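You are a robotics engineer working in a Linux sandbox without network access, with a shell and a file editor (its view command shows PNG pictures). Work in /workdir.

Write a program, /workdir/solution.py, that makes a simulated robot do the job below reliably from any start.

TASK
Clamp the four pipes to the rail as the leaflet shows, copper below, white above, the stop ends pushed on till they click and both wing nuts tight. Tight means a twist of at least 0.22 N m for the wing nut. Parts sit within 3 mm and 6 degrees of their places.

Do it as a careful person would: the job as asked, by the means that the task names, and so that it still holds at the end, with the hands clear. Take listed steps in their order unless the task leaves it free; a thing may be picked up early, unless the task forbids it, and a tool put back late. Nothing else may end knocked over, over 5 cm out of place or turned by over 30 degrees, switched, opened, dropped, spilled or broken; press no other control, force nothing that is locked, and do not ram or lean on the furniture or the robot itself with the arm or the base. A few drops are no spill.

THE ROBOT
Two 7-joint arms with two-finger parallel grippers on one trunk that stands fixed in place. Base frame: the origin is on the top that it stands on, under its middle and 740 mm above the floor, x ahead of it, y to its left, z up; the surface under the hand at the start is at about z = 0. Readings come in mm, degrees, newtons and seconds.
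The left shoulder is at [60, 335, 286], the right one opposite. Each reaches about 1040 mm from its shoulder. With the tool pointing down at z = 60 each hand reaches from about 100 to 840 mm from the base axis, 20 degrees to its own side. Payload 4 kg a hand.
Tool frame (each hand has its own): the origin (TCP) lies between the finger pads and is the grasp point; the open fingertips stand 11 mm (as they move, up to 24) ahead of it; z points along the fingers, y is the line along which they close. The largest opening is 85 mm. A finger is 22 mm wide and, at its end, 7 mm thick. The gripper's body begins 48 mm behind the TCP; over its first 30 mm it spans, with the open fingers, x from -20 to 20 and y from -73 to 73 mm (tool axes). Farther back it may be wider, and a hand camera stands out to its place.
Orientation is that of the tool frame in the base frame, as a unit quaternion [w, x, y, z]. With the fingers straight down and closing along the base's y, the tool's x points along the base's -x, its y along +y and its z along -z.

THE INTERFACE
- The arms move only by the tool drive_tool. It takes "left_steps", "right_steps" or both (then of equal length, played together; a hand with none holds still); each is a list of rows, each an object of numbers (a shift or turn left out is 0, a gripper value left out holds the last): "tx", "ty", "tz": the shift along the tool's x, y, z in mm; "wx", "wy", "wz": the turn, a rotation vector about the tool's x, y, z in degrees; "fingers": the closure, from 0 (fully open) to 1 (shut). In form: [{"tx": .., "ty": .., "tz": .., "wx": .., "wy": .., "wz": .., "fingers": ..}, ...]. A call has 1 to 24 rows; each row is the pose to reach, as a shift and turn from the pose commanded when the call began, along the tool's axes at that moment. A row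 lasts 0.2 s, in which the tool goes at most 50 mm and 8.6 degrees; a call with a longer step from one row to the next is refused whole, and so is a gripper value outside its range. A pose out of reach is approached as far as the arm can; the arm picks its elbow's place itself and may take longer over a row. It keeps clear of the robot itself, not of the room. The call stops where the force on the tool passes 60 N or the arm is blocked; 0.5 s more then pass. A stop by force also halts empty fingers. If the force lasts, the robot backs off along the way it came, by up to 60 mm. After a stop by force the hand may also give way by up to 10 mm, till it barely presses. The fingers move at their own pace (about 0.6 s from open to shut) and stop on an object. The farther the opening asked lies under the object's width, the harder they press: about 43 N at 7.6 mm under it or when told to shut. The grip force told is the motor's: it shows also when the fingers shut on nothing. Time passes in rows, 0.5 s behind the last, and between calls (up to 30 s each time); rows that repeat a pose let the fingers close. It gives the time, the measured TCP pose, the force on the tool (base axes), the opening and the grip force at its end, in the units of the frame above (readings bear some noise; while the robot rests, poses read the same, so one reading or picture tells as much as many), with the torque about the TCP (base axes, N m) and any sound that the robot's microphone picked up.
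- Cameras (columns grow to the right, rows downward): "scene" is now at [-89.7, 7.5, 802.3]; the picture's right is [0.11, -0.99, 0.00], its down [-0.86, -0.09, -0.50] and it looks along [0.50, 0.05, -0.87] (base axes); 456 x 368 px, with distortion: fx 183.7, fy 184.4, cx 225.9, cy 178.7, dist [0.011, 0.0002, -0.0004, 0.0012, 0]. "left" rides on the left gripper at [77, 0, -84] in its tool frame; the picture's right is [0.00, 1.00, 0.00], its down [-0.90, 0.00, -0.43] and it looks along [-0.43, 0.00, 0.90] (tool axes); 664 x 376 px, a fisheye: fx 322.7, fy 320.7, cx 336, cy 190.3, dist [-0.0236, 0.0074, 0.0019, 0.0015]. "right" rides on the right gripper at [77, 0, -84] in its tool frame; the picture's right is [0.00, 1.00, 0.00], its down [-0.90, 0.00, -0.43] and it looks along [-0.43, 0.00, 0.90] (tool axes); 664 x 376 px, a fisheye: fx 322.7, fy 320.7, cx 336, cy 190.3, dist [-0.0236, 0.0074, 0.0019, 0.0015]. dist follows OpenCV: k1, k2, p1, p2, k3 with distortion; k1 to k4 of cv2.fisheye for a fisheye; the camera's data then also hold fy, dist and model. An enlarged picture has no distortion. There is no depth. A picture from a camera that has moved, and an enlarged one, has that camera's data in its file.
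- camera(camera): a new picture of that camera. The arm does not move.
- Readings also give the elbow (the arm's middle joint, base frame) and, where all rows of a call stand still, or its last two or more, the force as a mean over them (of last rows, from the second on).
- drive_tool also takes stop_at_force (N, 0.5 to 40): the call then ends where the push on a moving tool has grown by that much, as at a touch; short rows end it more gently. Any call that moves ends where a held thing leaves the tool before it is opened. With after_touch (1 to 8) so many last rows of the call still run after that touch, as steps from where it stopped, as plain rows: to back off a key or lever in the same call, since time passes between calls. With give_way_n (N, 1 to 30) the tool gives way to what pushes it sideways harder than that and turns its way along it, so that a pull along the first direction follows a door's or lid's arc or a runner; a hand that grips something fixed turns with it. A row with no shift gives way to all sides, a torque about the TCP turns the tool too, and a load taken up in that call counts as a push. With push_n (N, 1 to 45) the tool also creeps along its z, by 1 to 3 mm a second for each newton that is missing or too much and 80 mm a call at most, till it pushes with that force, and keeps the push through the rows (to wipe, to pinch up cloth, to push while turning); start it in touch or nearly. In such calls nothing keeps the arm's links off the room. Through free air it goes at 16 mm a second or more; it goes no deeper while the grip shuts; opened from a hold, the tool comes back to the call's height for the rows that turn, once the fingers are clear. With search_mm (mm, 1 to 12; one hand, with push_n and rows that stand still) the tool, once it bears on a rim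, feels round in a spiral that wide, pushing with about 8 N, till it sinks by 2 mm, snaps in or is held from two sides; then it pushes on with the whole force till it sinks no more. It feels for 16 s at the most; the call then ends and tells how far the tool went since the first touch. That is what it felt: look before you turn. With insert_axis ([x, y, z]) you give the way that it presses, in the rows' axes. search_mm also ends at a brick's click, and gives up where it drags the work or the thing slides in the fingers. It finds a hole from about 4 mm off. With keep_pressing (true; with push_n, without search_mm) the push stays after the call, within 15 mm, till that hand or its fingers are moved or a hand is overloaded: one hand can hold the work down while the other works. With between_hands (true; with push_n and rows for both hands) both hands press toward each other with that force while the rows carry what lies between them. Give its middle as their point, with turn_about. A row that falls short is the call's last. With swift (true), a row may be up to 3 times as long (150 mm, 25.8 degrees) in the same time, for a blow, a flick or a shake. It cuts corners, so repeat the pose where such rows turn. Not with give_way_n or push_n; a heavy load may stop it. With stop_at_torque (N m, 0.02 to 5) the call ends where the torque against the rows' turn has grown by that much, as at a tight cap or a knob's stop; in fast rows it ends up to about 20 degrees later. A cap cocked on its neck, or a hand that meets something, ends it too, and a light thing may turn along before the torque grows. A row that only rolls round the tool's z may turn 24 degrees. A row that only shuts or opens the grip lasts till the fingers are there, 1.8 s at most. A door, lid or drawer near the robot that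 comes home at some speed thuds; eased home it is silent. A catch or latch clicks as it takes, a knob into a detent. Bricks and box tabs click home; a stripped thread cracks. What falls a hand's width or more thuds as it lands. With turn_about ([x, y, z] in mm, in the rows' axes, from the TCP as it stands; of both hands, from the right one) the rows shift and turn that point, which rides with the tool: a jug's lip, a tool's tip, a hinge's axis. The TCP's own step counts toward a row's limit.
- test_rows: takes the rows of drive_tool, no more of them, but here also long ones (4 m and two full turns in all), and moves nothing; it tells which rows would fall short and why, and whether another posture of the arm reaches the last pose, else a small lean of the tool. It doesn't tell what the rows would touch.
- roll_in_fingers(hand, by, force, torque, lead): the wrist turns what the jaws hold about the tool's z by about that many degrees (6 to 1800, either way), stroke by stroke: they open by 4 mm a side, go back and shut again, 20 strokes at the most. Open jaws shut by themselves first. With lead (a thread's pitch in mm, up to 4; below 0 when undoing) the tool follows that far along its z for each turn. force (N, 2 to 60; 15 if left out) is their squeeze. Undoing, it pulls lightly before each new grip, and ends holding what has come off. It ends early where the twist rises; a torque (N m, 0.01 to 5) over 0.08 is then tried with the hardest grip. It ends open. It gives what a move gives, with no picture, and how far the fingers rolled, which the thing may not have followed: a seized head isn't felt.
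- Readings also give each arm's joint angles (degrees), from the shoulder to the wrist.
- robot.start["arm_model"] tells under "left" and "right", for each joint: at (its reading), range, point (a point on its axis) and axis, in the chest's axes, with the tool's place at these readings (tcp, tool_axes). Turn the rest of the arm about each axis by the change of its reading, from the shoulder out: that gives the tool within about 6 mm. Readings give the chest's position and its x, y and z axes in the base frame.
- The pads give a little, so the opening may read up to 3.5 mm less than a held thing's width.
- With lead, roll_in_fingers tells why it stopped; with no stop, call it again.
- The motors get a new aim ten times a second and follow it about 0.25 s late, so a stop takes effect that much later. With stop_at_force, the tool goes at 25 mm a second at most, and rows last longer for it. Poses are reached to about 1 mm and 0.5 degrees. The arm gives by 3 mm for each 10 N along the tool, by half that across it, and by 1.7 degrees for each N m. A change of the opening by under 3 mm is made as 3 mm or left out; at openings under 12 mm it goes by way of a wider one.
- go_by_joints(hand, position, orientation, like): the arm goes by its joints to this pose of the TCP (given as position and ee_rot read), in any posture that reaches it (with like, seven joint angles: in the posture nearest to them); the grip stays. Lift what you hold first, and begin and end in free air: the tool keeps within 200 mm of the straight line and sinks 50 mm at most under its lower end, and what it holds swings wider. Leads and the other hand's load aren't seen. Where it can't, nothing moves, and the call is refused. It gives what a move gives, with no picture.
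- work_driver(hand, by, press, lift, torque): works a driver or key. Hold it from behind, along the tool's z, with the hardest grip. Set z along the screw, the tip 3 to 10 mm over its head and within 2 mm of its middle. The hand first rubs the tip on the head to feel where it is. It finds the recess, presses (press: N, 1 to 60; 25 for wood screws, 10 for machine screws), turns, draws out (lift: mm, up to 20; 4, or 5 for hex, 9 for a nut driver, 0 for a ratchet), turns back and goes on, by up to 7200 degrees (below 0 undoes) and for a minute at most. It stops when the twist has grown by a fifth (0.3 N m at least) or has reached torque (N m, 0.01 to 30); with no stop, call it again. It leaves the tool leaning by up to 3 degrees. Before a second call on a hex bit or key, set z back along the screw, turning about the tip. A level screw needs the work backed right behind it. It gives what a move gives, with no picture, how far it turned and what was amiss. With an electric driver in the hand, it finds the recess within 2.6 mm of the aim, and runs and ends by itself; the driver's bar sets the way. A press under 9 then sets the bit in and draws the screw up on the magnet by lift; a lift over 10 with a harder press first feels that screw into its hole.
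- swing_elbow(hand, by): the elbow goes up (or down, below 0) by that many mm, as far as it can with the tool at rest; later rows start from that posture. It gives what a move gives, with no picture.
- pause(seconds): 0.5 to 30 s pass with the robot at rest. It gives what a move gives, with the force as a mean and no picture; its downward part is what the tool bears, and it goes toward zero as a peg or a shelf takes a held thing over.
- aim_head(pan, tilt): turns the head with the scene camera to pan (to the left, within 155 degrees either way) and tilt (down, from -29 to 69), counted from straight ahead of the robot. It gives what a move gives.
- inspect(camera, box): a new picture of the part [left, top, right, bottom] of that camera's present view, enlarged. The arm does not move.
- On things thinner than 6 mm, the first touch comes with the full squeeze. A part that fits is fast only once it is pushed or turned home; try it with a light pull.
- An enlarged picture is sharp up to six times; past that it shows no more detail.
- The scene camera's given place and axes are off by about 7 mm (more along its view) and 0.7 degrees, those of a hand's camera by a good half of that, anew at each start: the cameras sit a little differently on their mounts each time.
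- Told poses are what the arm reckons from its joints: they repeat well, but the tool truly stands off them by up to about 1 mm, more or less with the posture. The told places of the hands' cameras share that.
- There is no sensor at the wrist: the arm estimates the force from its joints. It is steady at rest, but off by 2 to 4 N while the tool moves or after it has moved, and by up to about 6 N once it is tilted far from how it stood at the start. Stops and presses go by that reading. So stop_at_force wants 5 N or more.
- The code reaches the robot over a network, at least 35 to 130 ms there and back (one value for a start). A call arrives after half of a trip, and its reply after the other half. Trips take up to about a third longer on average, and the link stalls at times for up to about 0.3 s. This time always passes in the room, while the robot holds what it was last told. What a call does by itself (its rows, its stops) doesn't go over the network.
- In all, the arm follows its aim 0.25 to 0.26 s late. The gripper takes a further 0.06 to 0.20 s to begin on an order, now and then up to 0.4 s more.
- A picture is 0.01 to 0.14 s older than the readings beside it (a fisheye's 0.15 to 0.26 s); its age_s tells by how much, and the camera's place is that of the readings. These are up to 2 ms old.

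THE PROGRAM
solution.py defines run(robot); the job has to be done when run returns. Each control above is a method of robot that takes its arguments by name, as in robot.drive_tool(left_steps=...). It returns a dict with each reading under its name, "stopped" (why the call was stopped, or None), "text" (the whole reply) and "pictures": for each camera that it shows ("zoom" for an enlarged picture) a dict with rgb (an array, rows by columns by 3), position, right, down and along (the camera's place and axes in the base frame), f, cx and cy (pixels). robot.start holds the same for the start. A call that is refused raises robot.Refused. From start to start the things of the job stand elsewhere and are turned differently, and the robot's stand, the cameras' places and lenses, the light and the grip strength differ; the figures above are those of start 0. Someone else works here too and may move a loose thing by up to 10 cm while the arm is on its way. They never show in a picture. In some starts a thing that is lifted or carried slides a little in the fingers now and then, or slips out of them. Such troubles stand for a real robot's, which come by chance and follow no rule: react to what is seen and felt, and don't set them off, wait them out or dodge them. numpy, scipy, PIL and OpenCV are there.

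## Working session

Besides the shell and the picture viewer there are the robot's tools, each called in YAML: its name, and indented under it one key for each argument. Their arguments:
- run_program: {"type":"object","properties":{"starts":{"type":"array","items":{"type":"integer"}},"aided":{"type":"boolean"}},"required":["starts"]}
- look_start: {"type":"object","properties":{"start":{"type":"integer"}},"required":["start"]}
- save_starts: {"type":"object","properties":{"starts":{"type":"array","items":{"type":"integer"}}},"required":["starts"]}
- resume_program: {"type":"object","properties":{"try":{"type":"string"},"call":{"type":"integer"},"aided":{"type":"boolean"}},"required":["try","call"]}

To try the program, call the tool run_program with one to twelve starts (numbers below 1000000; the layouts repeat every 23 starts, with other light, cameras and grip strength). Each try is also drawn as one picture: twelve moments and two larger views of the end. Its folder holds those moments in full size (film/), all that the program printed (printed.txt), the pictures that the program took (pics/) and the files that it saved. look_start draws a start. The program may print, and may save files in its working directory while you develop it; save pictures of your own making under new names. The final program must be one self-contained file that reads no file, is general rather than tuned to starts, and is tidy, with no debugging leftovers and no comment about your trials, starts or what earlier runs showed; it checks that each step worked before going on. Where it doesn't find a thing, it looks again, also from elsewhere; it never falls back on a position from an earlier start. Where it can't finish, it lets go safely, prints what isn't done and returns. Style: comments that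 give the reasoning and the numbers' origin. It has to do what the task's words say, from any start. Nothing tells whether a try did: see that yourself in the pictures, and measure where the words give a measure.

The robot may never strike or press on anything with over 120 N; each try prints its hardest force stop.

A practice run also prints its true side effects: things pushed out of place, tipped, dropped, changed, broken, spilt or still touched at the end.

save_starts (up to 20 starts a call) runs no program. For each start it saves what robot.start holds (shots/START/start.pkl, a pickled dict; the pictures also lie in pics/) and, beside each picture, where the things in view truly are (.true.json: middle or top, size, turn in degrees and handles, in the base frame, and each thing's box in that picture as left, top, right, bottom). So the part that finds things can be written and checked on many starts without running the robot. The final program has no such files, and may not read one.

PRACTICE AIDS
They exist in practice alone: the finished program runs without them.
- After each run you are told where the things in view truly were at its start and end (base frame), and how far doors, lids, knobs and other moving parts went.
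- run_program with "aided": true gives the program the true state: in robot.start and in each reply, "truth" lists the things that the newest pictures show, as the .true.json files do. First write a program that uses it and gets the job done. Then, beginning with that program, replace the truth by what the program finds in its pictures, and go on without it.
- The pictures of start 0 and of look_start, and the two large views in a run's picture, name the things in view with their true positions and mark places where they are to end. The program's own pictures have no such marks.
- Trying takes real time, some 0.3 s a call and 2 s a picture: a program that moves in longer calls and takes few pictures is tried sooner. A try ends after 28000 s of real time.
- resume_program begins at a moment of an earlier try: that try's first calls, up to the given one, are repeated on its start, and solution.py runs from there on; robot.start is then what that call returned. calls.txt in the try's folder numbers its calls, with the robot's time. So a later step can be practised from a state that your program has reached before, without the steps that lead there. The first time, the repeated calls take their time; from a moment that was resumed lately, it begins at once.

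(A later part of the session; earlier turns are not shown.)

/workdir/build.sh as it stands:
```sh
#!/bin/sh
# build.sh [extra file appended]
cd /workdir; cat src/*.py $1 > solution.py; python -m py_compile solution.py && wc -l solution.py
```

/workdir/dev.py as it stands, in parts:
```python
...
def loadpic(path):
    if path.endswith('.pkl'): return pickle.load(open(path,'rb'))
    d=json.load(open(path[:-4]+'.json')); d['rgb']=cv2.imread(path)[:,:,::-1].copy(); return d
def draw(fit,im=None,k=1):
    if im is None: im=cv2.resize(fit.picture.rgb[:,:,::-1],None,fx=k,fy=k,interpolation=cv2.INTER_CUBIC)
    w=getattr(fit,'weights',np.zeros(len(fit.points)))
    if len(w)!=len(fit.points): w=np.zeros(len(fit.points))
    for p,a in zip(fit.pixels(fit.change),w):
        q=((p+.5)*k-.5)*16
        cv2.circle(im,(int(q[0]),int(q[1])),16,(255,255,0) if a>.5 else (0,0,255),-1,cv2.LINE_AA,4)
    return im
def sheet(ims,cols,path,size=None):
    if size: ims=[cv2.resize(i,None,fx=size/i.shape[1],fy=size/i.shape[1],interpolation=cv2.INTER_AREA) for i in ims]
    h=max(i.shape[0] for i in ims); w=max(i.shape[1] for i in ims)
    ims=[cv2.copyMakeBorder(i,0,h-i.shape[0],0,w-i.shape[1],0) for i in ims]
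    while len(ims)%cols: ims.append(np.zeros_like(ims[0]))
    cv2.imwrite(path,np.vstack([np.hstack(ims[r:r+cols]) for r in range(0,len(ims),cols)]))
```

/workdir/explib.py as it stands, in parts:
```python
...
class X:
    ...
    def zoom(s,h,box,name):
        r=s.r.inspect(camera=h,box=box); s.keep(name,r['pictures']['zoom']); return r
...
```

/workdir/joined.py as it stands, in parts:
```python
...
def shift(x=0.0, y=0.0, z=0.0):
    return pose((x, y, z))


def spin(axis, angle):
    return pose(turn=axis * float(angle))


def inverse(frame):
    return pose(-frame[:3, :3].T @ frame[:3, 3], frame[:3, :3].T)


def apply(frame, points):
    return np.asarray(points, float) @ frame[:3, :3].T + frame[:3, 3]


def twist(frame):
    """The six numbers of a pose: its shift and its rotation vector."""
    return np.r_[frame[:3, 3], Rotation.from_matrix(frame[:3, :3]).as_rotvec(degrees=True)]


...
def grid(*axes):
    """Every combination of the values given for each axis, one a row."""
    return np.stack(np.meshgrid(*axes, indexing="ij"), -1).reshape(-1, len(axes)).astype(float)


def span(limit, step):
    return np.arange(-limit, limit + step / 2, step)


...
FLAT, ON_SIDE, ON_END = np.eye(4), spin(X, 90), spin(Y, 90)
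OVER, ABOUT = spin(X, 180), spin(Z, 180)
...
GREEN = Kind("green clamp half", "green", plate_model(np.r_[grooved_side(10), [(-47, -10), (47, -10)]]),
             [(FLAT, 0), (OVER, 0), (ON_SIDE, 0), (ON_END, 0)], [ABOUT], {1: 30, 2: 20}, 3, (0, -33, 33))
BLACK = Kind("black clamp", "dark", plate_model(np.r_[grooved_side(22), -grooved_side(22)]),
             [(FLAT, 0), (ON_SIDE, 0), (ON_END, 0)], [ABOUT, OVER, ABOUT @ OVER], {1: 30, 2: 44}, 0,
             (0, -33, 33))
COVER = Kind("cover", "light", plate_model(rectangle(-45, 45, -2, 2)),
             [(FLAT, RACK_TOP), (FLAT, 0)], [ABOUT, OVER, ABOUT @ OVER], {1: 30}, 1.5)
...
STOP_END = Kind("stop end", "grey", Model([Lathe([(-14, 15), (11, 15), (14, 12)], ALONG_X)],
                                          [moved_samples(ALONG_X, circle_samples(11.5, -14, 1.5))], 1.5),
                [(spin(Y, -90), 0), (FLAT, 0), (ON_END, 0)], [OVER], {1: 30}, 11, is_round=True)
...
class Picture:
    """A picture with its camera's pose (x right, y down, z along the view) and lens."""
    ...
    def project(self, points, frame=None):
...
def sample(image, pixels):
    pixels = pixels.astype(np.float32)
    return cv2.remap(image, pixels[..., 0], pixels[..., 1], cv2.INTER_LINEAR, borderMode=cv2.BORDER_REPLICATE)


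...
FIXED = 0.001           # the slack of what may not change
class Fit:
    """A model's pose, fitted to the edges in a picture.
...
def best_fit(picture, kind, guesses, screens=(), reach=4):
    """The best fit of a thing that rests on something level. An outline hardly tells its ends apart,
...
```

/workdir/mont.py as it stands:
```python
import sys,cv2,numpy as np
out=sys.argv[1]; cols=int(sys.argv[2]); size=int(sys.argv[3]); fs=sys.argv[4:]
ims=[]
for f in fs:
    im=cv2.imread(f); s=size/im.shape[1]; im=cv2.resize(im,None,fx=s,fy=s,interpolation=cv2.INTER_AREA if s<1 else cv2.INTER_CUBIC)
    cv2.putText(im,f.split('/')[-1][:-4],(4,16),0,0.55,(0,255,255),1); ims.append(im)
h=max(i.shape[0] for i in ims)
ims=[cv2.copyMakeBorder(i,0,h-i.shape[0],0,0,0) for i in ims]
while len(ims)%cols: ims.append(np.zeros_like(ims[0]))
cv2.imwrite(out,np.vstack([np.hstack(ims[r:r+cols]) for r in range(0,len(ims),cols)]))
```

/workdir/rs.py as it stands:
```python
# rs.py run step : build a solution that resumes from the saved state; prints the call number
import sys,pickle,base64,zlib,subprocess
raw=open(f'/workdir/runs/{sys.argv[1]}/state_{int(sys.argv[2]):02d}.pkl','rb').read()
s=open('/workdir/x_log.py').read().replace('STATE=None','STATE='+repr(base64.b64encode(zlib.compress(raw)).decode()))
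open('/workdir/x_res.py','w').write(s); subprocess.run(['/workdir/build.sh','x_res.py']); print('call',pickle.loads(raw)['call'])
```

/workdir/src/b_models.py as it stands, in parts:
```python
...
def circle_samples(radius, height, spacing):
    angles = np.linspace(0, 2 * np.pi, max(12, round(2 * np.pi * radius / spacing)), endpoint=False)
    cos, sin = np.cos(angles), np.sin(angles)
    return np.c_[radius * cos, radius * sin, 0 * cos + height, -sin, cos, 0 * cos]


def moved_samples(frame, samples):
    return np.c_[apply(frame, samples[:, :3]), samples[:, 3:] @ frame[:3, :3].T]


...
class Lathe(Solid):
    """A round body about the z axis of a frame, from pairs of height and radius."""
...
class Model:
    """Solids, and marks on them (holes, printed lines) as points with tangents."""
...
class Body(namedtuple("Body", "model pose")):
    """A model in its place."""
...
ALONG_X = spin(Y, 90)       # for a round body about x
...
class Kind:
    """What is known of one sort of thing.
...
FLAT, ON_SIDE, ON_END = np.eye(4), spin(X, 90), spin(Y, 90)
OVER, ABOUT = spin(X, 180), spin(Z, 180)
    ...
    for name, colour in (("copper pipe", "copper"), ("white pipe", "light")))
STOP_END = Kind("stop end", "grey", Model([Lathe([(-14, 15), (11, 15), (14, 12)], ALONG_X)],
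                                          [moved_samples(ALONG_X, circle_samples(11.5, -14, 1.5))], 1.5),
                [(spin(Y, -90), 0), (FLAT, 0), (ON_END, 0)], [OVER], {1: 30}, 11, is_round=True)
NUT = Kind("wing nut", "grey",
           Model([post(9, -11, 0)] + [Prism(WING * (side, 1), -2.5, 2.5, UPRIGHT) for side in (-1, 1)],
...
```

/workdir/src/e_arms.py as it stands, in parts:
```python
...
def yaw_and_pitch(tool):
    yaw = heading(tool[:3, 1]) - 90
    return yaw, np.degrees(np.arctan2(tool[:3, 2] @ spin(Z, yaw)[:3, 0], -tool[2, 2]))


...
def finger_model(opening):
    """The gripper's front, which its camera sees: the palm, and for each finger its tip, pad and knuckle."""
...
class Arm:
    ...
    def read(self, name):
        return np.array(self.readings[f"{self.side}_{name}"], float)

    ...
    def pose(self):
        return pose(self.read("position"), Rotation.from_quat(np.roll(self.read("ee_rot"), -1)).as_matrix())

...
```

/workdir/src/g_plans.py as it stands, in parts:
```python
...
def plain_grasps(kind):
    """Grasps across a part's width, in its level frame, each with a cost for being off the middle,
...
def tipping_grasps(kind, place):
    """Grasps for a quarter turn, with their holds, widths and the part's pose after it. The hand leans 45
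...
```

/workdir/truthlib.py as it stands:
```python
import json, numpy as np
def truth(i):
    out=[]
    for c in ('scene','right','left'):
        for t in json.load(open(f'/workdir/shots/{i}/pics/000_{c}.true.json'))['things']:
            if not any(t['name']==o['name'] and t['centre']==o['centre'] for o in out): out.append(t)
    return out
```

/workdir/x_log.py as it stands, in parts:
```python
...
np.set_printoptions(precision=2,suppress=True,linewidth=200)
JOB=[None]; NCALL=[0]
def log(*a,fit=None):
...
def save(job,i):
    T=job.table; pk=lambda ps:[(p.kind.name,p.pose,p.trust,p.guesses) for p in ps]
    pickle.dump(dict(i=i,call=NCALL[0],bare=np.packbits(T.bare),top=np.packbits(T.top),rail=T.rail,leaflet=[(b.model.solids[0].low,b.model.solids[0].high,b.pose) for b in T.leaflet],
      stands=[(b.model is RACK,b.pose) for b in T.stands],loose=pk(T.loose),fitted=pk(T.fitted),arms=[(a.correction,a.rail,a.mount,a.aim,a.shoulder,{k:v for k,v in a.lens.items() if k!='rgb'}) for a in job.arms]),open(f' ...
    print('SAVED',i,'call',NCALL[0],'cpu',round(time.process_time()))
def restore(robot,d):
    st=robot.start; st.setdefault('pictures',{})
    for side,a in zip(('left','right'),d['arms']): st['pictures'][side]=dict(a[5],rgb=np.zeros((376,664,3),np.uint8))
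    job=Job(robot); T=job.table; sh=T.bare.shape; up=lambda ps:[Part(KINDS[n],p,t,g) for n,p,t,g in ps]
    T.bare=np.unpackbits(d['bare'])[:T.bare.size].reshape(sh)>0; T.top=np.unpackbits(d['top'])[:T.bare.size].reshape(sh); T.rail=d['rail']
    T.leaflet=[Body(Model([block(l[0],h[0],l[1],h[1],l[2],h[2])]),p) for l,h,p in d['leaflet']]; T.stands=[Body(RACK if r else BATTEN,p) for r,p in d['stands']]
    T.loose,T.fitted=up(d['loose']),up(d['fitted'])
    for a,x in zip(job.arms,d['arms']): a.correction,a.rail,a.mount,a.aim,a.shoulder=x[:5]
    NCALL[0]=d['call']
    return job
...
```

```bash
cd /workdir && sed -i 's/a.aim,a.shoulder,{/a.aim,None,{/; s/a.correction,a.rail,a.mount,a.aim,a.shoulder=x\[:5\]/a.correction,a.rail,a.mount,a.aim=x[:4]/' x_log.py && sed -i "s/'cpu',round(time.process_time()))/'cpu',round(time.process_time()),'wall',round(time.time()-T0))/; s/^JOB=\[None\]; NCALL=\[0\]/JOB=[None]; NCALL=[0]; T0=time.time()/" x_log.py && python rs.py 024_start0 4
```

```text
1802 solution.py
call 133
```

resume_program:
  try: "024_start0"
  call: 133

```text
start 0: the program ran to its end; ended at 559 s after 188 calls; force stops 0; side effects: none; picture: runs/027_start0/film.png
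truly, at the start (base frame, mm): green clamp half middle [205.0, 333.0, 10.0], turned 32.0 degrees; black middle clamp middle [217.0, -49.0, 22.0], turned 135.0 degrees; green clamp half middle [130.0, 1.0, 10.0], turned 160.0 degrees; clamp cover plate middle [318.0, 222.0, 16.0], turned 112.0 degrees; green clamp half middle [233.0, 76.0, 10.0], turned 139.0 degrees; black middle clamp middle [279.0, -191.0, 22.0], turned 153.0 degrees; green clamp half middle [107.0, 99.0, 10.0], turned 121.0 degrees; clamp cover plate middle [293.0, 285.0, 16.0], turned 112.0 degrees; copper pipe length middle [592.0, -220.0, 25.0], turned 161.0 degrees; copper pipe length middle [649.0, -239.0, 25.0], turned 161.0 degrees; white pipe length middle [706.0, -259.0, 25.0], turned 161.0 degrees; white pipe length middle [762.0, -278.0, 25.0], turned 161.0 degrees; wing nut middle [456.0, 177.0, 9.0], turned 128.0 degrees; wing nut middle [532.0, -48.0, 9.0], turned 58.0 degrees; pipe stop end middle [437.0, 79.0, 14.0], turned -179.0 degrees; pipe stop end middle [542.0, 88.0, 14.0], turned 120.0 degrees
truly, at the end (base frame, mm): green clamp half middle [358.0, -17.0, 32.0], turned 135.0 degrees; black middle clamp middle [217.0, -49.0, 22.0], turned 135.0 degrees; green clamp half middle [130.0, 1.0, 10.0], turned 160.0 degrees; clamp cover plate middle [318.0, 222.0, 16.0], turned 112.0 degrees; green clamp half middle [477.0, -139.0, 32.0], turned 135.0 degrees; black middle clamp middle [279.0, -191.0, 22.0], turned 153.0 degrees; green clamp half middle [107.0, 99.0, 10.0], turned 121.0 degrees; clamp cover plate middle [293.0, 285.0, 16.0], turned 112.0 degrees; copper pipe length middle [436.0, -61.0, 42.0], turned 44.0 degrees; copper pipe length middle [400.0, -96.0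, 42.0], turned 44.0 degrees; white pipe length middle [707.0, -259.0, 25.0], turned 161.0 degrees; white pipe length middle [763.0, -279.0, 25.0], turned 161.0 degrees; wing nut middle [456.0, 177.0, 9.0], turned 128.0 degrees; wing nut middle [532.0, -48.0, 9.0], turned 58.0 degrees; pipe stop end middle [299.0, 100.0, 15.0], turned -150.0 degrees; pipe stop end middle [512.0, 72.0, 15.0], turned 30.0 degrees
d stop end 0.84 [ 0.34 -0.22  0.52  0.    2.75  0.  ] 29
[235 419s]   short 0.35 [ 1.9 -0.3  1.1]
[240 425s] examine stop end 0.67 [ 1.01  0.42 -0.   -0.    0.   -0.03]
[240 425s] pick right stop end 12.28 [649.14 -34.34  27.93] [-240.03    0.  ] 50 False
[244 433s]   short -0.53 [ 1.  -0.3 -0.6]
[246 436s] set down 8.53 [650. -35.  15.] [-240.    0.]
[249 439s] in hand stop end 0.84 [ 1.1  -0.24  0.06  0.    3.15 -0.  ] 29
[251 444s]   short 0.17 [0.2 0.4 1.3]
[256 450s] examine stop end 0.73 [ 1.22  0.63  0.    0.    0.   -0.23]
[256 450s] pick right stop end 12.27 [648.84 -34.26  27.93] [-240.23    0.  ] 50 False
[260 458s]   short 0.37 [ 1.5  1.3 -0.9]
[262 461s] set down 8.53 [650. -35.  15.] [-240.    0.]
[265 464s] in hand stop end 0.84 [ 1.29 -0.21  0.63 -0.    3.3  -0.  ] 29
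[267 469s]   short 0.49 [ 1.7  0.7 -0.2]
[272 474s] examine stop end 0.71 [ -0.17  -1.64  -0.    -0.    -0.   179.77]
[272 474s] pick right stop end 12.28 [651.51 -34.33  27.93] [-60.23   0.  ] 50 False
[277 488s]   short -0.33 [ 0.6  0.2 -0.3]
[279 491s] set down 8.53 [650. -35.  15.] [-60.   0.]
[280 493s]   elbow 26.14 [ 19.4  59.2 -22.2  44.1  19.3  79.4  84.9] [ 0.04 -0.07  0.08  0.06  0.01 -0.03]
[283 495s] in hand stop end 0.69 [-1.05 -0.33 -0.7  -0.    7.59 -0.  ] 29
[286 502s]   short 2.11 [-1.5 -1.8  8.3]
[291 508s] examine stop end 0.88 [   3.06    5.37   -0.     -0.     -0.   -179.53]
[291 508s] pick right stop end 12.27 [656.18 -34.96  27.93] [-59.53   0.  ] 50 False
[295 516s]   short 0.17 [ 1.1  0.4 -1.5]
[297 518s] set down 8.55 [650. -35.  15.] [-60.   0.]
[300 521s] in hand stop end 0.93 [ 1.35 -0.23  0.46  0.    0.28 -0.  ] 29
[302 526s]   short -0.09 [ 1.7  1.7 -0.4]
[308 538s] examine stop end 0.83 [-1.45 -0.31 -0.    0.    0.   -0.01]
[308 538s] pick right stop end 12.28 [650.99 -36.1   27.93] [-240.01    0.  ] 50 False
[312 547s]   short 0.17 [0.5 0.8 0.7]
[314 549s] set down 8.53 [650. -35.  15.] [-240.    0.]
[317 552s] in hand stop end 0.85 [-0.69 -0.2   0.65  0.    3.32 -0.  ] 29
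[319 557s]   short 0.18 [ 1.   0.9 -0.2]
Traceback (most recent call last):
  File "solution.py", line 1799, in run
    try: job.fit(kind,goal)
         ~~~~~~~^^^^^^^^^^^
  File "solution.py", line 1721, in fit
    plan = self.fetch(kind, goal, [pusher] if kind is STOP_END else self.arms)
  File "solution.py", line 1462, in fetch
    raise Setback(f"no {kind.name} could be got ready")
<run_path>.Setback: no stop end could be got ready
SETBACK no stop end could be got ready
```

```bash
cd /workdir; cut -c1-220 runs/027_start0/printed.txt | head -48; ls runs/027_start0/fit*| head -30
```

```text
SAVED 4 call 133 cpu 1 wall 165
[134 251s]   elbow 65.41 [ 17.9  26.8 -27.   89.9  13.3  66.4  -3.1] [ 0.56 -0.77  0.43 -0.18  0.07  0.1 ]
[137 255s] examine stop end 0.94 [  0.     3.21   2.32 -90.74  -0.     0.  ]
[137 255s] pick right stop end 6.77 [448.2   74.05  26.  ] [-203.6   45. ] 50 False
[141 262s]   short -0.4 [0.4 2.  0.3]
solution.py:835: RuntimeWarning: invalid value encountered in arccos
  joints = np.degrees([0, 0, 0, np.arccos(np.clip(unit(elbow) @ forearm, -1, 1)), np.arccos(unit(bend) @ hinge),
[143 264s] set down 9.28 [300. 105.  15.] [-240.  -45.]
[146 269s] in hand stop end 0.85 [-4.92  0.31  4.26 -0.   -1.52  0.  ] 29
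[148 274s]   short -3.27 [ 0.9  0.3 -0.7]
[154 284s] examine stop end 0.92 [ -0.     0.46  -2.85 -89.58   0.     0.  ]
[154 284s] pick right stop end 6.78 [535.99  97.83  26.  ] [-236.28  -45.  ] 50 False
[159 297s]   short 0.2 [ 1.1  0.  -0.8]
[161 299s] set down 8.37 [510.   70.   14.8] [-240.   45.]
[164 304s] in hand stop end 0.95 [ 1.05 -0.19  0.57  0.   -0.21  0.  ] 30
[166 309s]   short -0.07 [1.2 0.2 0.3]
[171 316s] examine stop end 0.98 [-0.   -2.22  3.27 -0.21 -0.   -0.  ]
[171 316s] pick right stop end 6.88 [ 384.31 -206.67   26.  ] [-243.12   45.  ] 50 False
[172 318s]   elbow 28.31 [-34.   32.8 -22.8 128.9 -51.3  42.8 -33.9] [ 0.09  0.04  0.31  0.17 -0.08 -0.04]
[176 325s]   short 0.1 [2.3 0.2 0.8]
[178 328s] set down 10.05 [650. -35.  15.] [-240.  -45.]
[181 334s] in hand stop end 0.93 [-5.08  0.08  4.96  0.   -1.36 -0.  ] 29
[183 339s]   short -2.89 [ 1.9 -0.8  0. ]
[188 346s] examine stop end 0.41 [ 1.2  -8.05  0.   -0.    0.   93.38]
[192 352s] examine stop end 0.84 [ 0.11  0.34 -0.   -0.   -0.    0.02]
[192 352s] pick right stop end 12.27 [658.76 -32.83  27.93] [-240.41    0.  ] 50 False
[196 360s]   short -0.03 [ 1.4  1.7 -0.1]
[198 363s] set down 8.55 [650. -35.  15.] [-240.   -0.]
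[201 366s] in hand stop end 0.84 [-0.14 -0.21  0.61  0.    2.76  0.  ] 29
[203 371s]   short 0.18 [1.8 0.  0.6]
[208 376s] examine stop end 0.83 [ 0.05 -0.08 -0.   -0.   -0.   -0.31]
[208 376s] pick right stop end 12.27 [650.05 -34.92  27.93] [-240.31    0.  ] 50 False
[212 385s]   short 0.07 [ 1.4  0.  -1.4]
[214 387s] set down 8.53 [650. -35.  15.] [-240.   -0.]
[217 390s] in hand stop end 0.84 [-0.44 -0.24  0.73  0.    2.95  0.  ] 29
[219 395s]   short 0.18 [-0.8  0.   3.7]
[224 401s] examine stop end 0.68 [ 1.33 -0.46 -0.    0.    0.   -0.39]
[224 401s] pick right stop end 12.27 [649.73 -33.62  27.93] [-240.39    0.  ] 50 False
[228 410s]   short -0.73 [1.6 0.3 0.2]
[230 412s] set down 8.53 [650. -35.  15.] [-240.    0.]
[233 414s] in hand stop end 0.84 [ 0.34 -0.22  0.52  0.    2.75  0.  ] 29
[235 419s]   short 0.35 [ 1.9 -0.3  1.1]
[240 425s] examine stop end 0.67 [ 1.01  0.42 -0.   -0.    0.   -0.03]
[240 425s] pick right stop end 12.28 [649.14 -34.34  27.93] [-240.03    0.  ] 50 False
[244 433s]   short -0.53 [ 1.  -0.3 -0.6]
[246 436s] set down 8.53 [650. -35.  15.] [-240.    0.]
[249 439s] in hand stop end 0.84 [ 1.1  -0.24  0.06  0.    3.15 -0.  ] 29
[251 444s]   short 0.17 [0.2 0.4 1.3]
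runs/027_start0/fit_0137.jpg
runs/027_start0/fit_0146.jpg
runs/027_start0/fit_0154.jpg
runs/027_start0/fit_0164.jpg
runs/027_start0/fit_0171.jpg
runs/027_start0/fit_0181.jpg
runs/027_start0/fit_0188.jpg
runs/027_start0/fit_0192.jpg
runs/027_start0/fit_0201.jpg
runs/027_start0/fit_0208.jpg
runs/027_start0/fit_0217.jpg
runs/027_start0/fit_0224.jpg
runs/027_start0/fit_0233.jpg
runs/027_start0/fit_0240.jpg
runs/027_start0/fit_0249.jpg
runs/027_start0/fit_0256.jpg
runs/027_start0/fit_0265.jpg
runs/027_start0/fit_0272.jpg
runs/027_start0/fit_0283.jpg
runs/027_start0/fit_0291.jpg
runs/027_start0/fit_0300.jpg
runs/027_start0/fit_0308.jpg
runs/027_start0/fit_0317.jpg
```

```bash
cd /workdir && head -22 runs/024_start0/printed.txt; python mont.py o.png 3 440 runs/027_start0/fit_0{137,146,164,181,188,201}.jpg; python - <<'E'
import truthlib
for i in range(23):
    t=truthlib.truth(i)
    if i==0: print(type(t), t if not isinstance(t,list) else t[0])
E
```

```text
[53 87s] cal [ 0.23  2.87  1.01  0.16  0.18 -0.04] [417.18 -77.62  -0.27   0.     0.   135.12]
[53 87s] cal [-2.24 -3.18  8.45  0.26 -0.67  0.13] [417.51 -78.05  -0.22   0.     0.   134.76]
[53 87s]   copper pipe [ 592. -219.   25.] 0.91
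[53 87s]   copper pipe [ 649. -239.   25.] 0.92
[53 87s]   white pipe [ 706. -259.   25.] 0.86
[53 87s]   black clamp [ 279. -188.   22.] 0.88
[53 87s]   stop end [ 379. -193.   14.] 0.84
[53 87s]   stop end [ 326. -112.   14.] 0.84
[53 87s]   wing nut [534. -47.   9.] 0.81
[53 87s]   stop end [544.  90.  14.] 0.81
[53 87s]   stop end [439.  82.  14.] 0.78
[53 87s]   green clamp half [234.  77.  10.] 0.85
[53 87s]   cover [295. 286.  16.] 0.96
[53 87s]   cover [320. 223.  16.] 0.83
[53 87s]   black clamp [217. -47.  22.] 0.76
[53 87s]   green clamp half [131.   2.  10.] 0.72
[53 87s]   white pipe [ 765. -278.   25.] 0.65
[53 87s]   green clamp half [107.  99.  10.] 1.0
[53 87s]   green clamp half [205. 332.  10.] 0.82
[53 87s]   wing nut [456. 178.   9.] 0.9
SAVED 0 call 53 cpu 34
[57 120s] examine green clamp half 0.96 [-0.9   0.65 -0.    0.   -0.    0.46]
<class 'list'> {'name': 'green clamp half', 'centre': [205.0, 333.0, 10.0], 'size': [30.0, 94.0, 20.0], 'yaw': 32.0, 'tilt': 0, 'foot_top_z': [0.0, 20.0], 'box': [148, 195, 171, 211]}
```

View /workdir/o.png

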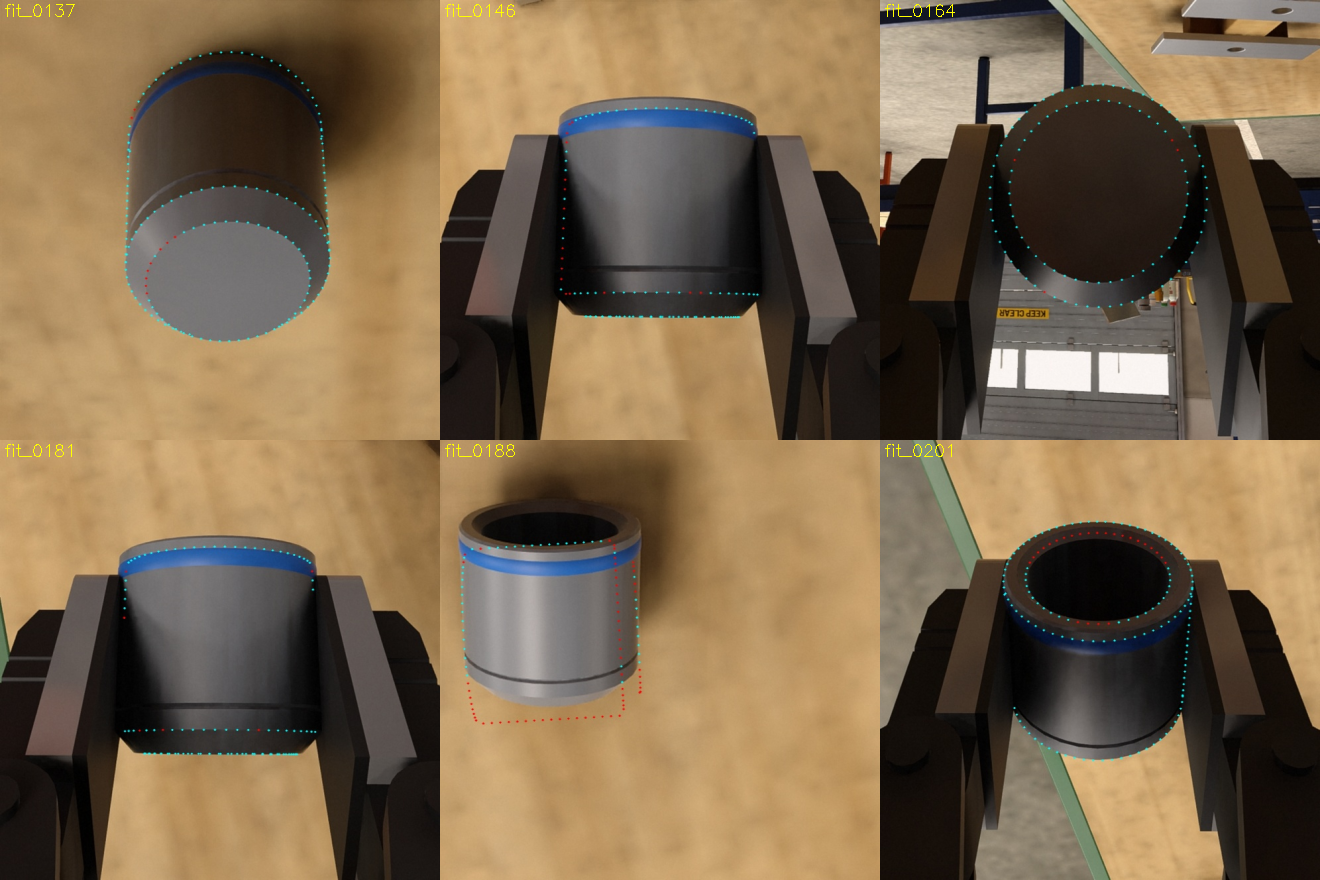

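```bash
cd /workdir && cat > t.py <<'E'
exec(open('dev.py').read())
import truthlib
KN={'green clamp half':GREEN,'black middle clamp':BLACK,'clamp cover plate':COVER}
for st in (0,1,4):
    shots,res=pickle.load(open(f'runs/023_start{st}/cal.pkl','rb'))
    tr=truthlib.truth(st)
    for side,d,tool,mount in shots:
        told=Picture(d).told
        turn=told[:3,:3]@mount[:3,:3].T
        delta=told[:3,3]-tool[:3,3]-turn@mount[:3,3]
        line=f"{st} {side} {'wide' if d.get('model') else 'zoom'} age {d.get('age_s')} yaw {yaw_and_pitch(tool)[0]:.0f} delta {delta} rot {twist(inverse(tool)@pose(tool[:3,3],turn))[3:]}"
        if d.get('model'):
            pic=Picture(dict(d,position=tool[:3,3]+turn@mount[:3,3]),res[side][0]); errs=[]
            for t in tr:
                if t['name'] in ('black middle clamp','clamp cover plate'):
                    k=KN[t['name']]; g=pose(t['centre'],Z*(t['yaw']+90))
                    if np.linalg.norm(pic.project(g[:3,3])-pic.centre)<220:
                        f=best_fit(pic,k,[g])
                        if f.support>.7: errs.append((f.pose-g)[:2,3].round(1).tolist())
            line+=f" {errs}"
        print(line)
E
python t.py
```

```text
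0 right wide age 0.251 yaw -180 delta [-1.57  1.82 -0.38] rot [-0.07  0.06 -0.05] [[0.3, -0.8], [1.9, -0.8]]
0 right wide age 0.256 yaw -180 delta [-1.48  2.02 -0.37] rot [-0.16  0.05  0.  ] [[-0.1, 0.2], [0.8, -0.4]]
0 right wide age 0.235 yaw -90 delta [-1.83  0.13 -0.46] rot [-0.08  0.02  0.1 ] [[-1.6, 0.6], [-1.4, -0.0]]
0 left wide age 0.216 yaw -180 delta [-0.18 -0.83 -0.13] rot [-0.12 -0.04  0.  ] [[0.4, 0.2], [0.9, 0.2], [0.2, 0.6]]
0 left wide age 0.224 yaw -180 delta [-0.4  -0.78  0.13] rot [-0.04  0.   -0.04] [[1.3, 0.7], [1.8, -0.4], [1.4, -0.2]]
0 left wide age 0.219 yaw 90 delta [-0.39 -0.11 -0.03] rot [-0.01  0.05 -0.01] [[0.5, -0.3], [0.8, -1.2], [0.2, -0.9]]
0 left zoom age 0.216 yaw 1 delta [ 0.11 -0.17 -0.13] rot [0.07 0.04 0.04]
0 left zoom age 0.22 yaw 86 delta [-0.27 -0.48 -0.29] rot [ 0.02  0.05 -0.05]
0 left zoom age 0.208 yaw -184 delta [-0.41 -0.56 -0.16] rot [ 0.01 -0.02 -0.  ]
0 left zoom age 0.213 yaw -99 delta [ 0.15 -0.56 -0.32] rot [0.09 0.   0.  ]
0 left zoom age 0.213 yaw -99 delta [ 0.13 -0.67 -0.39] rot [0.1  0.05 0.09]
0 right zoom age 0.24 yaw 86 delta [ 0.11  1.57 -0.46] rot [-0.14 -0.02  0.01]
0 right zoom age 0.242 yaw -190 delta [-1.72  2.39  0.16] rot [-0.14  0.    0.05]
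0 right zoom age 0.253 yaw -100 delta [-2.31  0.18 -0.65] rot [-0.1  -0.05  0.05]
0 right zoom age 0.231 yaw -15 delta [-0.11 -0.22  0.15] rot [-0.08  0.13 -0.01]
0 right zoom age 0.258 yaw -15 delta [ 0.08 -0.13  0.08] rot [-0.08  0.18  0.09]
1 left wide age 0.171 yaw -180 delta [-0.17 -0.04 -0.05] rot [-0.14  0.01  0.04] [[-0.2, 0.6], [0.4, 0.3]]
1 left wide age 0.17 yaw -180 delta [-0.01 -0.18  0.06] rot [-0.12 -0.03 -0.  ] [[0.3, 0.7], [-2.7, -1.1], [0.4, 0.6]]
1 left wide age 0.172 yaw 90 delta [-0.2  -0.18 -0.02] rot [-0.14  0.1   0.04] [[-0.3, -0.5], [-0.1, -1.5], [0.1, -0.9]]
1 right wide age 0.172 yaw -180 delta [1.38 0.46 0.52] rot [-0.15 -0.05 -0.03] [[0.5, -1.2]]
1 right wide age 0.171 yaw -180 delta [1.51 0.59 0.16] rot [-0.2  -0.1  -0.09] [[-0.0, -0.1]]
1 right wide age 0.18 yaw -90 delta [0.78 0.8  0.17] rot [-0.08 -0.14 -0.09] [[-0.7, 0.6]]
1 right zoom age 0.167 yaw 84 delta [ 0.48 -0.06  0.2 ] rot [-0.07 -0.04 -0.04]
1 right zoom age 0.169 yaw -190 delta [1.55 0.49 0.34] rot [-0.09 -0.09  0.07]
1 right zoom age 0.185 yaw -101 delta [0.85 1.   0.49] rot [-0.01 -0.15 -0.09]
1 right zoom age 0.19 yaw -15 delta [ 0.57 -0.   -0.27] rot [ 0.07 -0.06  0.05]
1 right zoom age 0.176 yaw -15 delta [ 0.59  0.19 -0.33] rot [ 0.06 -0.01  0.08]
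1 left zoom age 0.201 yaw 1 delta [-0.02  0.23 -0.58] rot [-0.02  0.03  0.14]
1 left zoom age 0.196 yaw 86 delta [-0.21 -0.19  0.17] rot [-0.07  0.06  0.04]
1 left zoom age 0.171 yaw -184 delta [ 0.01 -0.18  0.07] rot [-0.13 -0.03 -0.02]
1 left zoom age 0.19 yaw -99 delta [0.21 0.04 0.  ] rot [-0.06 -0.09  0.05]
1 left zoom age 0.173 yaw -99 delta [ 0.23  0.03 -0.17] rot [-0.05 -0.04  0.1 ]
4 right wide age 0.189 yaw -180 delta [-1.13  0.53  0.25] rot [-0.07  0.02  0.04] [[-0.2, 3.1]]
4 right wide age 0.193 yaw -180 delta [-1.22  0.41 -0.11] rot [-0.02 -0.03 -0.03] [[-0.6, 1.3], [0.3, 1.1]]
4 right wide age 0.214 yaw -90 delta [-0.67 -0.25  0.16] rot [ 0.13 -0.05  0.1 ] [[-1.1, -0.8], [-0.1, -0.2]]
4 left wide age 0.191 yaw -180 delta [-0.31 -0.62  0.38] rot [-0.16 -0.13 -0.02] [[2.1, 1.6], [2.7, 0.6], [2.2, 0.6]]
4 left wide age 0.204 yaw -180 delta [-0.26 -0.55  0.51] rot [ 0.01 -0.16 -0.01] [[0.5, 1.2], [0.9, 0.8], [1.0, 0.4]]
4 left wide age 0.192 yaw 90 delta [-0.35 -0.16  0.35] rot [-0.06 -0.01  0.02] [[0.9, -1.0], [1.2, -1.8], [1.8, -1.7], [0.9, -1.8]]
4 left zoom age 0.19 yaw 2 delta [ 0.34 -0.29  0.6 ] rot [ 0.04 -0.05 -0.  ]
4 left zoom age 0.187 yaw 87 delta [-0.48 -0.35  0.58] rot [-0.03 -0.02  0.04]
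4 left zoom age 0.206 yaw -183 delta [-0.49 -0.38  0.36] rot [-0.08 -0.11 -0.01]
4 left zoom age 0.212 yaw -98 delta [ 0.19 -0.55  0.67] rot [-0.01 -0.02 -0.05]
4 left zoom age 0.197 yaw -98 delta [ 0.21 -0.55  0.49] rot [0.   0.04 0.01]
4 right zoom age 0.197 yaw 85 delta [-0.3   0.72 -0.25] rot [ 0.04  0.05 -0.01]
4 right zoom age 0.193 yaw -190 delta [-1.23  0.72  0.25] rot [-0.05  0.09  0.04]
4 right zoom age 0.195 yaw -100 delta [-1.16 -0.53 -0.04] rot [0.01 0.03 0.05]
4 right zoom age 0.221 yaw -15 delta [-0.29 -0.09 -0.07] rot [0.05 0.16 0.06]
4 right zoom age 0.221 yaw -15 delta [-0.39  0.04 -0.58] rot [0.06 0.02 0.05]
```

```bash
cd /workdir && ls runs/027_start0/pics/*.png | head -12 | tr '\n' ' '; cat > t.py <<'E'
exec(open('dev.py').read())
st=pickle.load(open('runs/024_start0/state_04.pkl','rb'))
corr=st['arms'][1][0]
fs=sorted(glob.glob('runs/027_start0/pics/*zoom.png'))
print(fs[-30:])
E
python t.py; python - <<'E'
import sys; sys.path.insert(0,'/workdir')
import truthlib,numpy as np,json,glob
for i in range(23):
    for f in glob.glob(f'/workdir/shots/{i}/**/*scene.true.json',recursive=True):
        d=json.load(open(f)); 
        if i==0: print({t['name'] for t in (d if isinstance(d,list) else d.get('things',[]))})
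E
```

```text
runs/027_start0/pics/159_zoom.png runs/027_start0/pics/164_zoom.png runs/027_start0/pics/174_zoom.png runs/027_start0/pics/183_zoom.png runs/027_start0/pics/194_zoom.png runs/027_start0/pics/202_zoom.png runs/027_start0/pics/213_zoom.png runs/027_start0/pics/220_zoom.png runs/027_start0/pics/221_right.png runs/027_start0/pics/224_zoom.png runs/027_start0/pics/234_zoom.png runs/027_start0/pics/242_zoom.png ['runs/027_start0/pics/159_zoom.png', 'runs/027_start0/pics/164_zoom.png', 'runs/027_start0/pics/174_zoom.png', 'runs/027_start0/pics/183_zoom.png', 'runs/027_start0/pics/194_zoom.png', 'runs/027_start0/pics/202_zoom.png', 'runs/027_start0/pics/213_zoom.png', 'runs/027_start0/pics/220_zoom.png', 'runs/027_start0/pics/224_zoom.png', 'runs/027_start0/pics/234_zoom.png', 'runs/027_start0/pics/242_zoom.png', 'runs/027_start0/pics/251_zoom.png', 'runs/027_start0/pics/259_zoom.png', 'runs/027_start0/pics/268_zoom.png', 'runs/027_start0/pics/276_zoom.png', 'runs/027_start0/pics/286_zoom.png', 'runs/027_start0/pics/293_zoom.png', 'runs/027_start0/pics/303_zoom.png', 'runs/027_start0/pics/310_zoom.png', 'runs/027_start0/pics/322_zoom.png', 'runs/027_start0/pics/330_zoom.png', 'runs/027_start0/pics/340_zoom.png', 'runs/027_start0/pics/348_zoom.png', 'runs/027_start0/pics/358_zoom.png']
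{'pipe stop end', 'white pipe length', 'wing nut', 'black middle clamp', 'green clamp half', 'copper pipe length', 'clamp cover plate'}
```

```bash
cd /workdir && cat > t.py <<'E'
exec(open('dev.py').read())
st=pickle.load(open('runs/024_start0/state_04.pkl','rb'))
corr=st['arms'][1][0]
pic=Picture(loadpic('runs/027_start0/pics/224_zoom.png'),corr)
g=pose((658.76,-32.83,15),Z*-240.4)
f=max((Fit(pic,STOP_END.model,g@t,shift(*g[:3,3]),[4,4,FIXED,FIXED,FIXED,10],[],grid(span(4,1),span(4,1),[0],[0],[0],[0])) for t in (FLAT,ABOUT)),key=lambda f:f.merit)
print(twist(f.pose),f.support)
xs=np.arange(-15,15,.25)
pts=apply(f.pose,np.c_[xs,0*xs,0*xs+15])
px=pic.project(pts); v=sample(pic.rgb.astype(np.float32),px[None])[0]
for x,c in zip(xs,v):
    if x<-7 or x>6: print(x,c.astype(int),end='; ')
cv2.imwrite('o.png',draw(f,k=1))
E
python t.py; cat ev.py | head -30
```

```text
[659.29 -31.8   15.     0.     0.   -60.3 ] 0.7175926
-15.0 [173 135  84]; -14.75 [173 134  84]; -14.5 [173 134  83]; -14.25 [174 136  85]; -14.0 [167 134  91]; -13.75 [153 137 119]; -13.5 [145 137 132]; -13.25 [144 136 132]; -13.0 [147 138 134]; -12.75 [145 138 132]; -12.5 [145 137 132]; -12.25 [141 134 132]; -12.0 [140 135 135]; -11.75 [138 135 134]; -11.5 [138 135 134]; -11.25 [139 135 135]; -11.0 [138 134 133]; -10.75 [139 134 135]; -10.5 [140 134 136]; -10.25 [139 135 135]; -10.0 [136 133 131]; -9.75 [91 86 85]; -9.5 [78 71 71]; -9.25 [81 77 78]; -9.0 [126 123 123]; -8.75 [139 135 135]; -8.5 [139 134 134]; -8.25 [138 134 133]; -8.0 [137 133 133]; -7.75 [139 135 135]; -7.5 [140 137 135]; -7.25 [139 136 136]; 6.25 [135 133 131]; 6.5 [136 132 132]; 6.75 [137 133 133]; 7.0 [138 134 134]; 7.25 [135 131 132]; 7.5 [136 133 133]; 7.75 [134 130 131]; 8.0 [134 130 130]; 8.25 [136 133 133]; 8.5 [133 133 143]; 8.75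 [ 89 121 172]; 9.0 [ 69 117 187]; 9.25 [ 72 119 186]; 9.5 [ 73 119 186]; 9.75 [ 70 115 182]; 10.0 [ 67 112 178]; 10.25 [ 62 108 173]; 10.5 [ 53 100 167]; 10.75 [ 44  93 159]; 11.0 [ 86 109 146]; 11.25 [133 129 133]; 11.5 [133 129 128]; 11.75 [133 130 130]; 12.0 [133 129 130]; 12.25 [133 129 129]; 12.5 [102  96  95]; 12.75 [80 70 67]; 13.0 [80 66 57]; 13.25 [78 58 41]; 13.5 [73 57 42]; 13.75 [12  6  3]; 14.0 [6 5 4]; 14.25 [7 5 4]; 14.5 [9 6 6]; 14.75 [7 6 6]; from dev import *
from truthlib import truth
import re,time
NAMES={GREEN:'green',BLACK:'black',COVER:'clamp cover',COPPER:'copper',WHITE:'white',STOP_END:'pipe stop',NUT:'wing'}
def build(run,n=None,verbose=False):
    shots,cal=pickle.load(open(run+'/views.pkl','rb'))
    T=Table(); T.rail=level(cal['left'][1]); T.rail[2,3]=0
    def view(s):
        v=View(Picture(s[1],cal[s[0]][0]),ROBOT_BODIES+[Body(finger_model(s[3]),s[2])]); T.map(v); return v
    views=[view(s) for s in shots[:6]]; T.find_leaflet()
    for v in views: T.note(v)
    k=6
    for s in shots[6:n]:
        if T.missing(NEEDED): views.append(view(s)); T.note(views[-1]); k+=1
    return T,views,k
def report(run,T,k):
    i=int(re.search(r'start(\d+)',run).group(1))%23; tr=truth(i); used=set(); out=[]
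    for t in tr:
        c=[p for p in T.loose if t['name'].startswith(NAMES[p.kind]) and np.linalg.norm(p.pose[:2,3]-t['centre'][:2])<15]
        if not c: out.append(f"MISS {t['name'][:10]} {t['centre']}"); continue
        p=c[0]; used.add(id(p)); e=np.linalg.norm(p.pose[:3,3]-t['centre'])
        bad=p.kind is GREEN and abs(p.pose[2,2]-(1 if t['tilt']<90 else -1))>.5 or p.kind is STOP_END and p.pose[2,0]<.5 or p.kind is NUT and (abs(p.pose[2,1])<.5 or abs(wrap(heading(p.pose[:3,2])-t['yaw']+90))>20)
        if e>3 or bad or p.trust<.5: out.append(f"{p.kind.name[:6]} e{e:.1f} t{p.trust:.2f}{' REST' if bad else ''}")
    for p in T.loose:
        if id(p) not in used and not (p.kind is STOP_END and p.trust>.6): out.append(f"extra {p.kind.name[:6]} {p.pose[:2,3].round()} t{p.trust:.2f}")
    print(i,k,[x.name for x in T.missing(NEEDED)],'; '.join(out))
def picture(T,views):
    im=np.zeros(GROUND.shape,np.uint8); best=np.full(GROUND.shape[:2],1e9)
    for v in views:
        d=np.linalg.norm(GROUND[...,:2]-v.eye[:2],axis=2)+1000*(v.open==0); px=v.picture.project(GROUND); d+=5000*~v.picture.shows(px)
```

View /workdir/o.png

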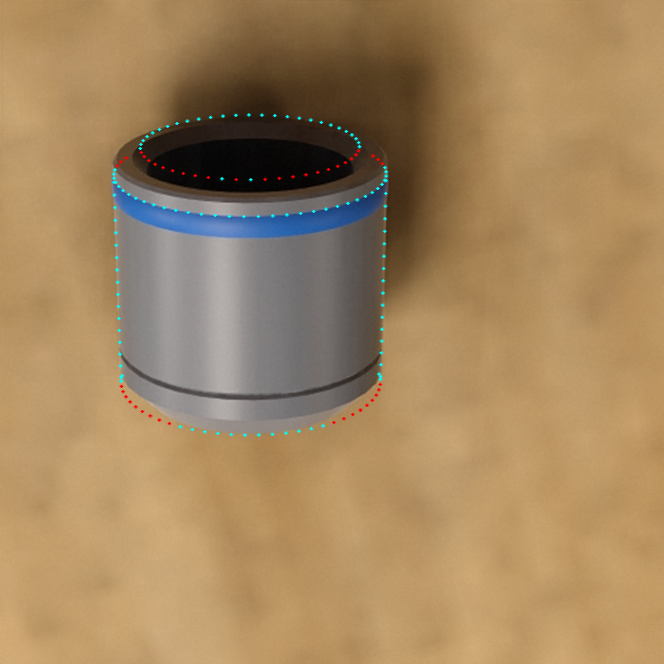

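```bash
cd /workdir && python - <<'E'
p='src/b_models.py'; s=open(p).read()
old=s[s.index('STOP_END = Kind('):s.index('NUT = Kind(')]
new='''# A stop end's marks are its mouth, the two edges of its blue ring and a groove near its closed end.
STOP_END = Kind("stop end", "grey",
                Model([Lathe([(-14, 15), (11, 15), (14, 12)], ALONG_X)],
                      [moved_samples(ALONG_X, circle_samples(radius, x, 1.5))
                       for x, radius in ((-14, 11.4), (-12.5, 15), (-10, 15), (8, 15))], 1.5),
                [(spin(Y, -90), 0), (FLAT, 0), (ON_END, 0)], [OVER], {1: 30}, 11, is_round=True)
'''
s=s.replace(old,new); open(p,'w').write(s)
E
grep -h "^cal" runs/023_start*/printed.txt; cat > t.py <<'E'
exec(open('dev.py').read())
st=pickle.load(open('runs/024_start0/state_04.pkl','rb'))
corr=st['arms'][1][0]; mount=st['arms'][1][2]
ims=[]
for n,g in [('159',pose((439,82,14))@spin(Y,-90))]+[(n,pose((x,-34,15),Z*-240.4)) for n,x in (('220',650),('224',658),('242',650),('259',650),('276',650),('293',650),('310',650),('330',652),('348',650))]:
    pic=Picture(loadpic(f'runs/027_start0/pics/{n}_zoom.png'),corr)
    fs=[best_fit(pic,STOP_END,[g@t],[],5) for t in (FLAT,ABOUT)]
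    print(n,[(twist(f.pose).round(1).tolist(),round(float(f.support),2),round(float(f.merit))) for f in fs]); ims.append(draw(fs[0]))
for n,hold in [('164',None),('183',None),('202',None),('213',None),('234',None),('251',None),('322',None)]:
    pic=Picture(loadpic(f'runs/027_start0/pics/{n}_zoom.png'),corr); tool=pic.told@inverse(mount)
    best=None
    for grasp,hold,*_ in list(tipping_grasps(STOP_END,STOP_END.rests[0]))[:4]+[(None,inverse(r)) for c,r,s in plain_grasps(STOP_END) if c==0]:
        f=Fit(pic,STOP_END.model,tool@hold,tool@shift(z=12),[3,.7,3,FIXED,5,FIXED],[Body(finger_model(29),tool)],grid(span(6,1.5),[0],span(6,1.5),[0],span(12,3),[0]))
        if best is None or f.merit>best.merit: best=f
    print(n,best.change,best.support); ims.append(draw(best))
sheet([cv2.resize(i,(330,330),interpolation=cv2.INTER_AREA) for i in ims],6,'o.png')
E
python t.py
```

```text
cal [0.77, 0.77, 0.91, 0.81] [0.21 2.71 0.6  0.15 0.1  0.07] [416.99 -77.6   -0.16 135.01]
cal [0.82, 0.72, 0.76, 0.79] [-2.4  -2.79  8.98  0.34 -0.61 -0.04] [417.61 -77.81  -0.18 134.98]
cal [0.84, 0.82, 0.8, 0.82] [-4.82 -1.97  4.23  0.24  0.27  0.13] [417.32 -77.91  -0.13 134.89]
cal [0.75, 0.66, 0.79, 0.8] [-1.72 -1.94 -3.32  0.28 -0.28 -0.01] [417.04 -77.93  -0.09 135.05]
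cal [0.77, 0.75, 0.8, 0.81] [-0.65  3.29  1.61  0.12 -0.38  0.38] [ 418.3  -148.37    0.03  134.9 ]
cal [0.69, 0.78, 0.71, 0.75] [-2.61 -2.78 -0.34  0.59  0.01 -0.59] [ 418.89 -148.33   -0.06  134.94]
cal [0.84, 0.79, 0.88, 0.85] [ 0.43  1.76  8.52 -0.4   0.19  0.36] [418.07 -77.94  -0.32 135.03]
cal [0.84, 0.66, 0.79, 0.81] [ 1.04  4.1  -9.6  -0.15  0.14  0.33] [417.16 -77.52  -0.22 134.66]
cal [0.77, 0.74, 0.77, 0.76] [-2.53 -4.76  5.45  0.07 -0.2  -0.03] [ 452.62 -113.05   -0.06  134.98]
cal [0.76, 0.85, 0.76, 0.78] [ 7.58  1.39 -0.33 -0.2   0.02 -0.12] [ 452.71 -113.04   -0.07  134.99]
159 [([436.5, 80.5, 14.0, -6.3, -89.8, -6.3], 0.81, 59), ([436.9, 79.6, 14.0, 3.8, 89.9, -3.8], 0.76, 46)]
220 [([655.4, -34.0, 15.0, 0.0, -0.0, 122.4], 0.42, -54), ([655.4, -34.0, 15.0, 0.0, -0.0, 122.4], 0.42, -54)]
224 [([658.6, -30.5, 15.0, -0.0, 0.0, 119.7], 0.89, 87), ([658.6, -30.5, 15.0, -0.0, 0.0, 119.7], 0.89, 87)]
242 [([649.8, -33.1, 15.0, -0.0, 0.0, 119.7], 0.88, 84), ([649.8, -33.1, 15.0, -0.0, 0.0, 119.7], 0.88, 84)]
259 [([649.8, -32.2, 15.0, -0.0, 0.0, 119.7], 0.88, 84), ([649.8, -32.2, 15.0, -0.0, 0.0, 119.7], 0.88, 84)]
276 [([649.2, -33.0, 15.0, -0.0, 0.0, 120.2], 0.88, 85), ([649.2, -33.0, 15.0, -0.0, 0.0, 120.2], 0.88, 85)]
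293 [([649.1, -32.9, 15.0, -0.0, 0.0, 119.9], 0.88, 84), ([649.1, -32.9, 15.0, -0.0, 0.0, 119.9], 0.88, 84)]
310 [([650.5, -30.8, 15.0, -0.0, 0.0, 119.8], 0.89, 86), ([650.5, -30.8, 15.0, -0.0, 0.0, 119.8], 0.89, 86)]
330 [([654.8, -35.4, 15.0, -0.0, 0.0, 120.5], 0.91, 79), ([654.8, -35.4, 15.0, -0.0, 0.0, 120.5], 0.91, 79)]
348 [([650.3, -34.0, 15.0, -0.0, 0.0, 120.0], 0.88, 85), ([650.3, -34.0, 15.0, -0.0, 0.0, 120.0], 0.88, 85)]
164 [0. 0. 0. 0. 0. 0.] 0.0
183 [0. 0. 0. 0. 0. 0.] 0.0
202 [0. 0. 0. 0. 0. 0.] 0.0
213 [-0.63 -0.26  0.72  0.   -1.28 -0.  ] 0.9629241
234 [ 0.18 -0.24  0.32  0.    0.2   0.  ] 0.8396511
251 [-0.13 -0.25  0.46  0.    0.2   0.  ] 0.8438062
322 [ 1.41 -0.26 -0.13  0.    0.46 -0.  ] 0.9383576
```

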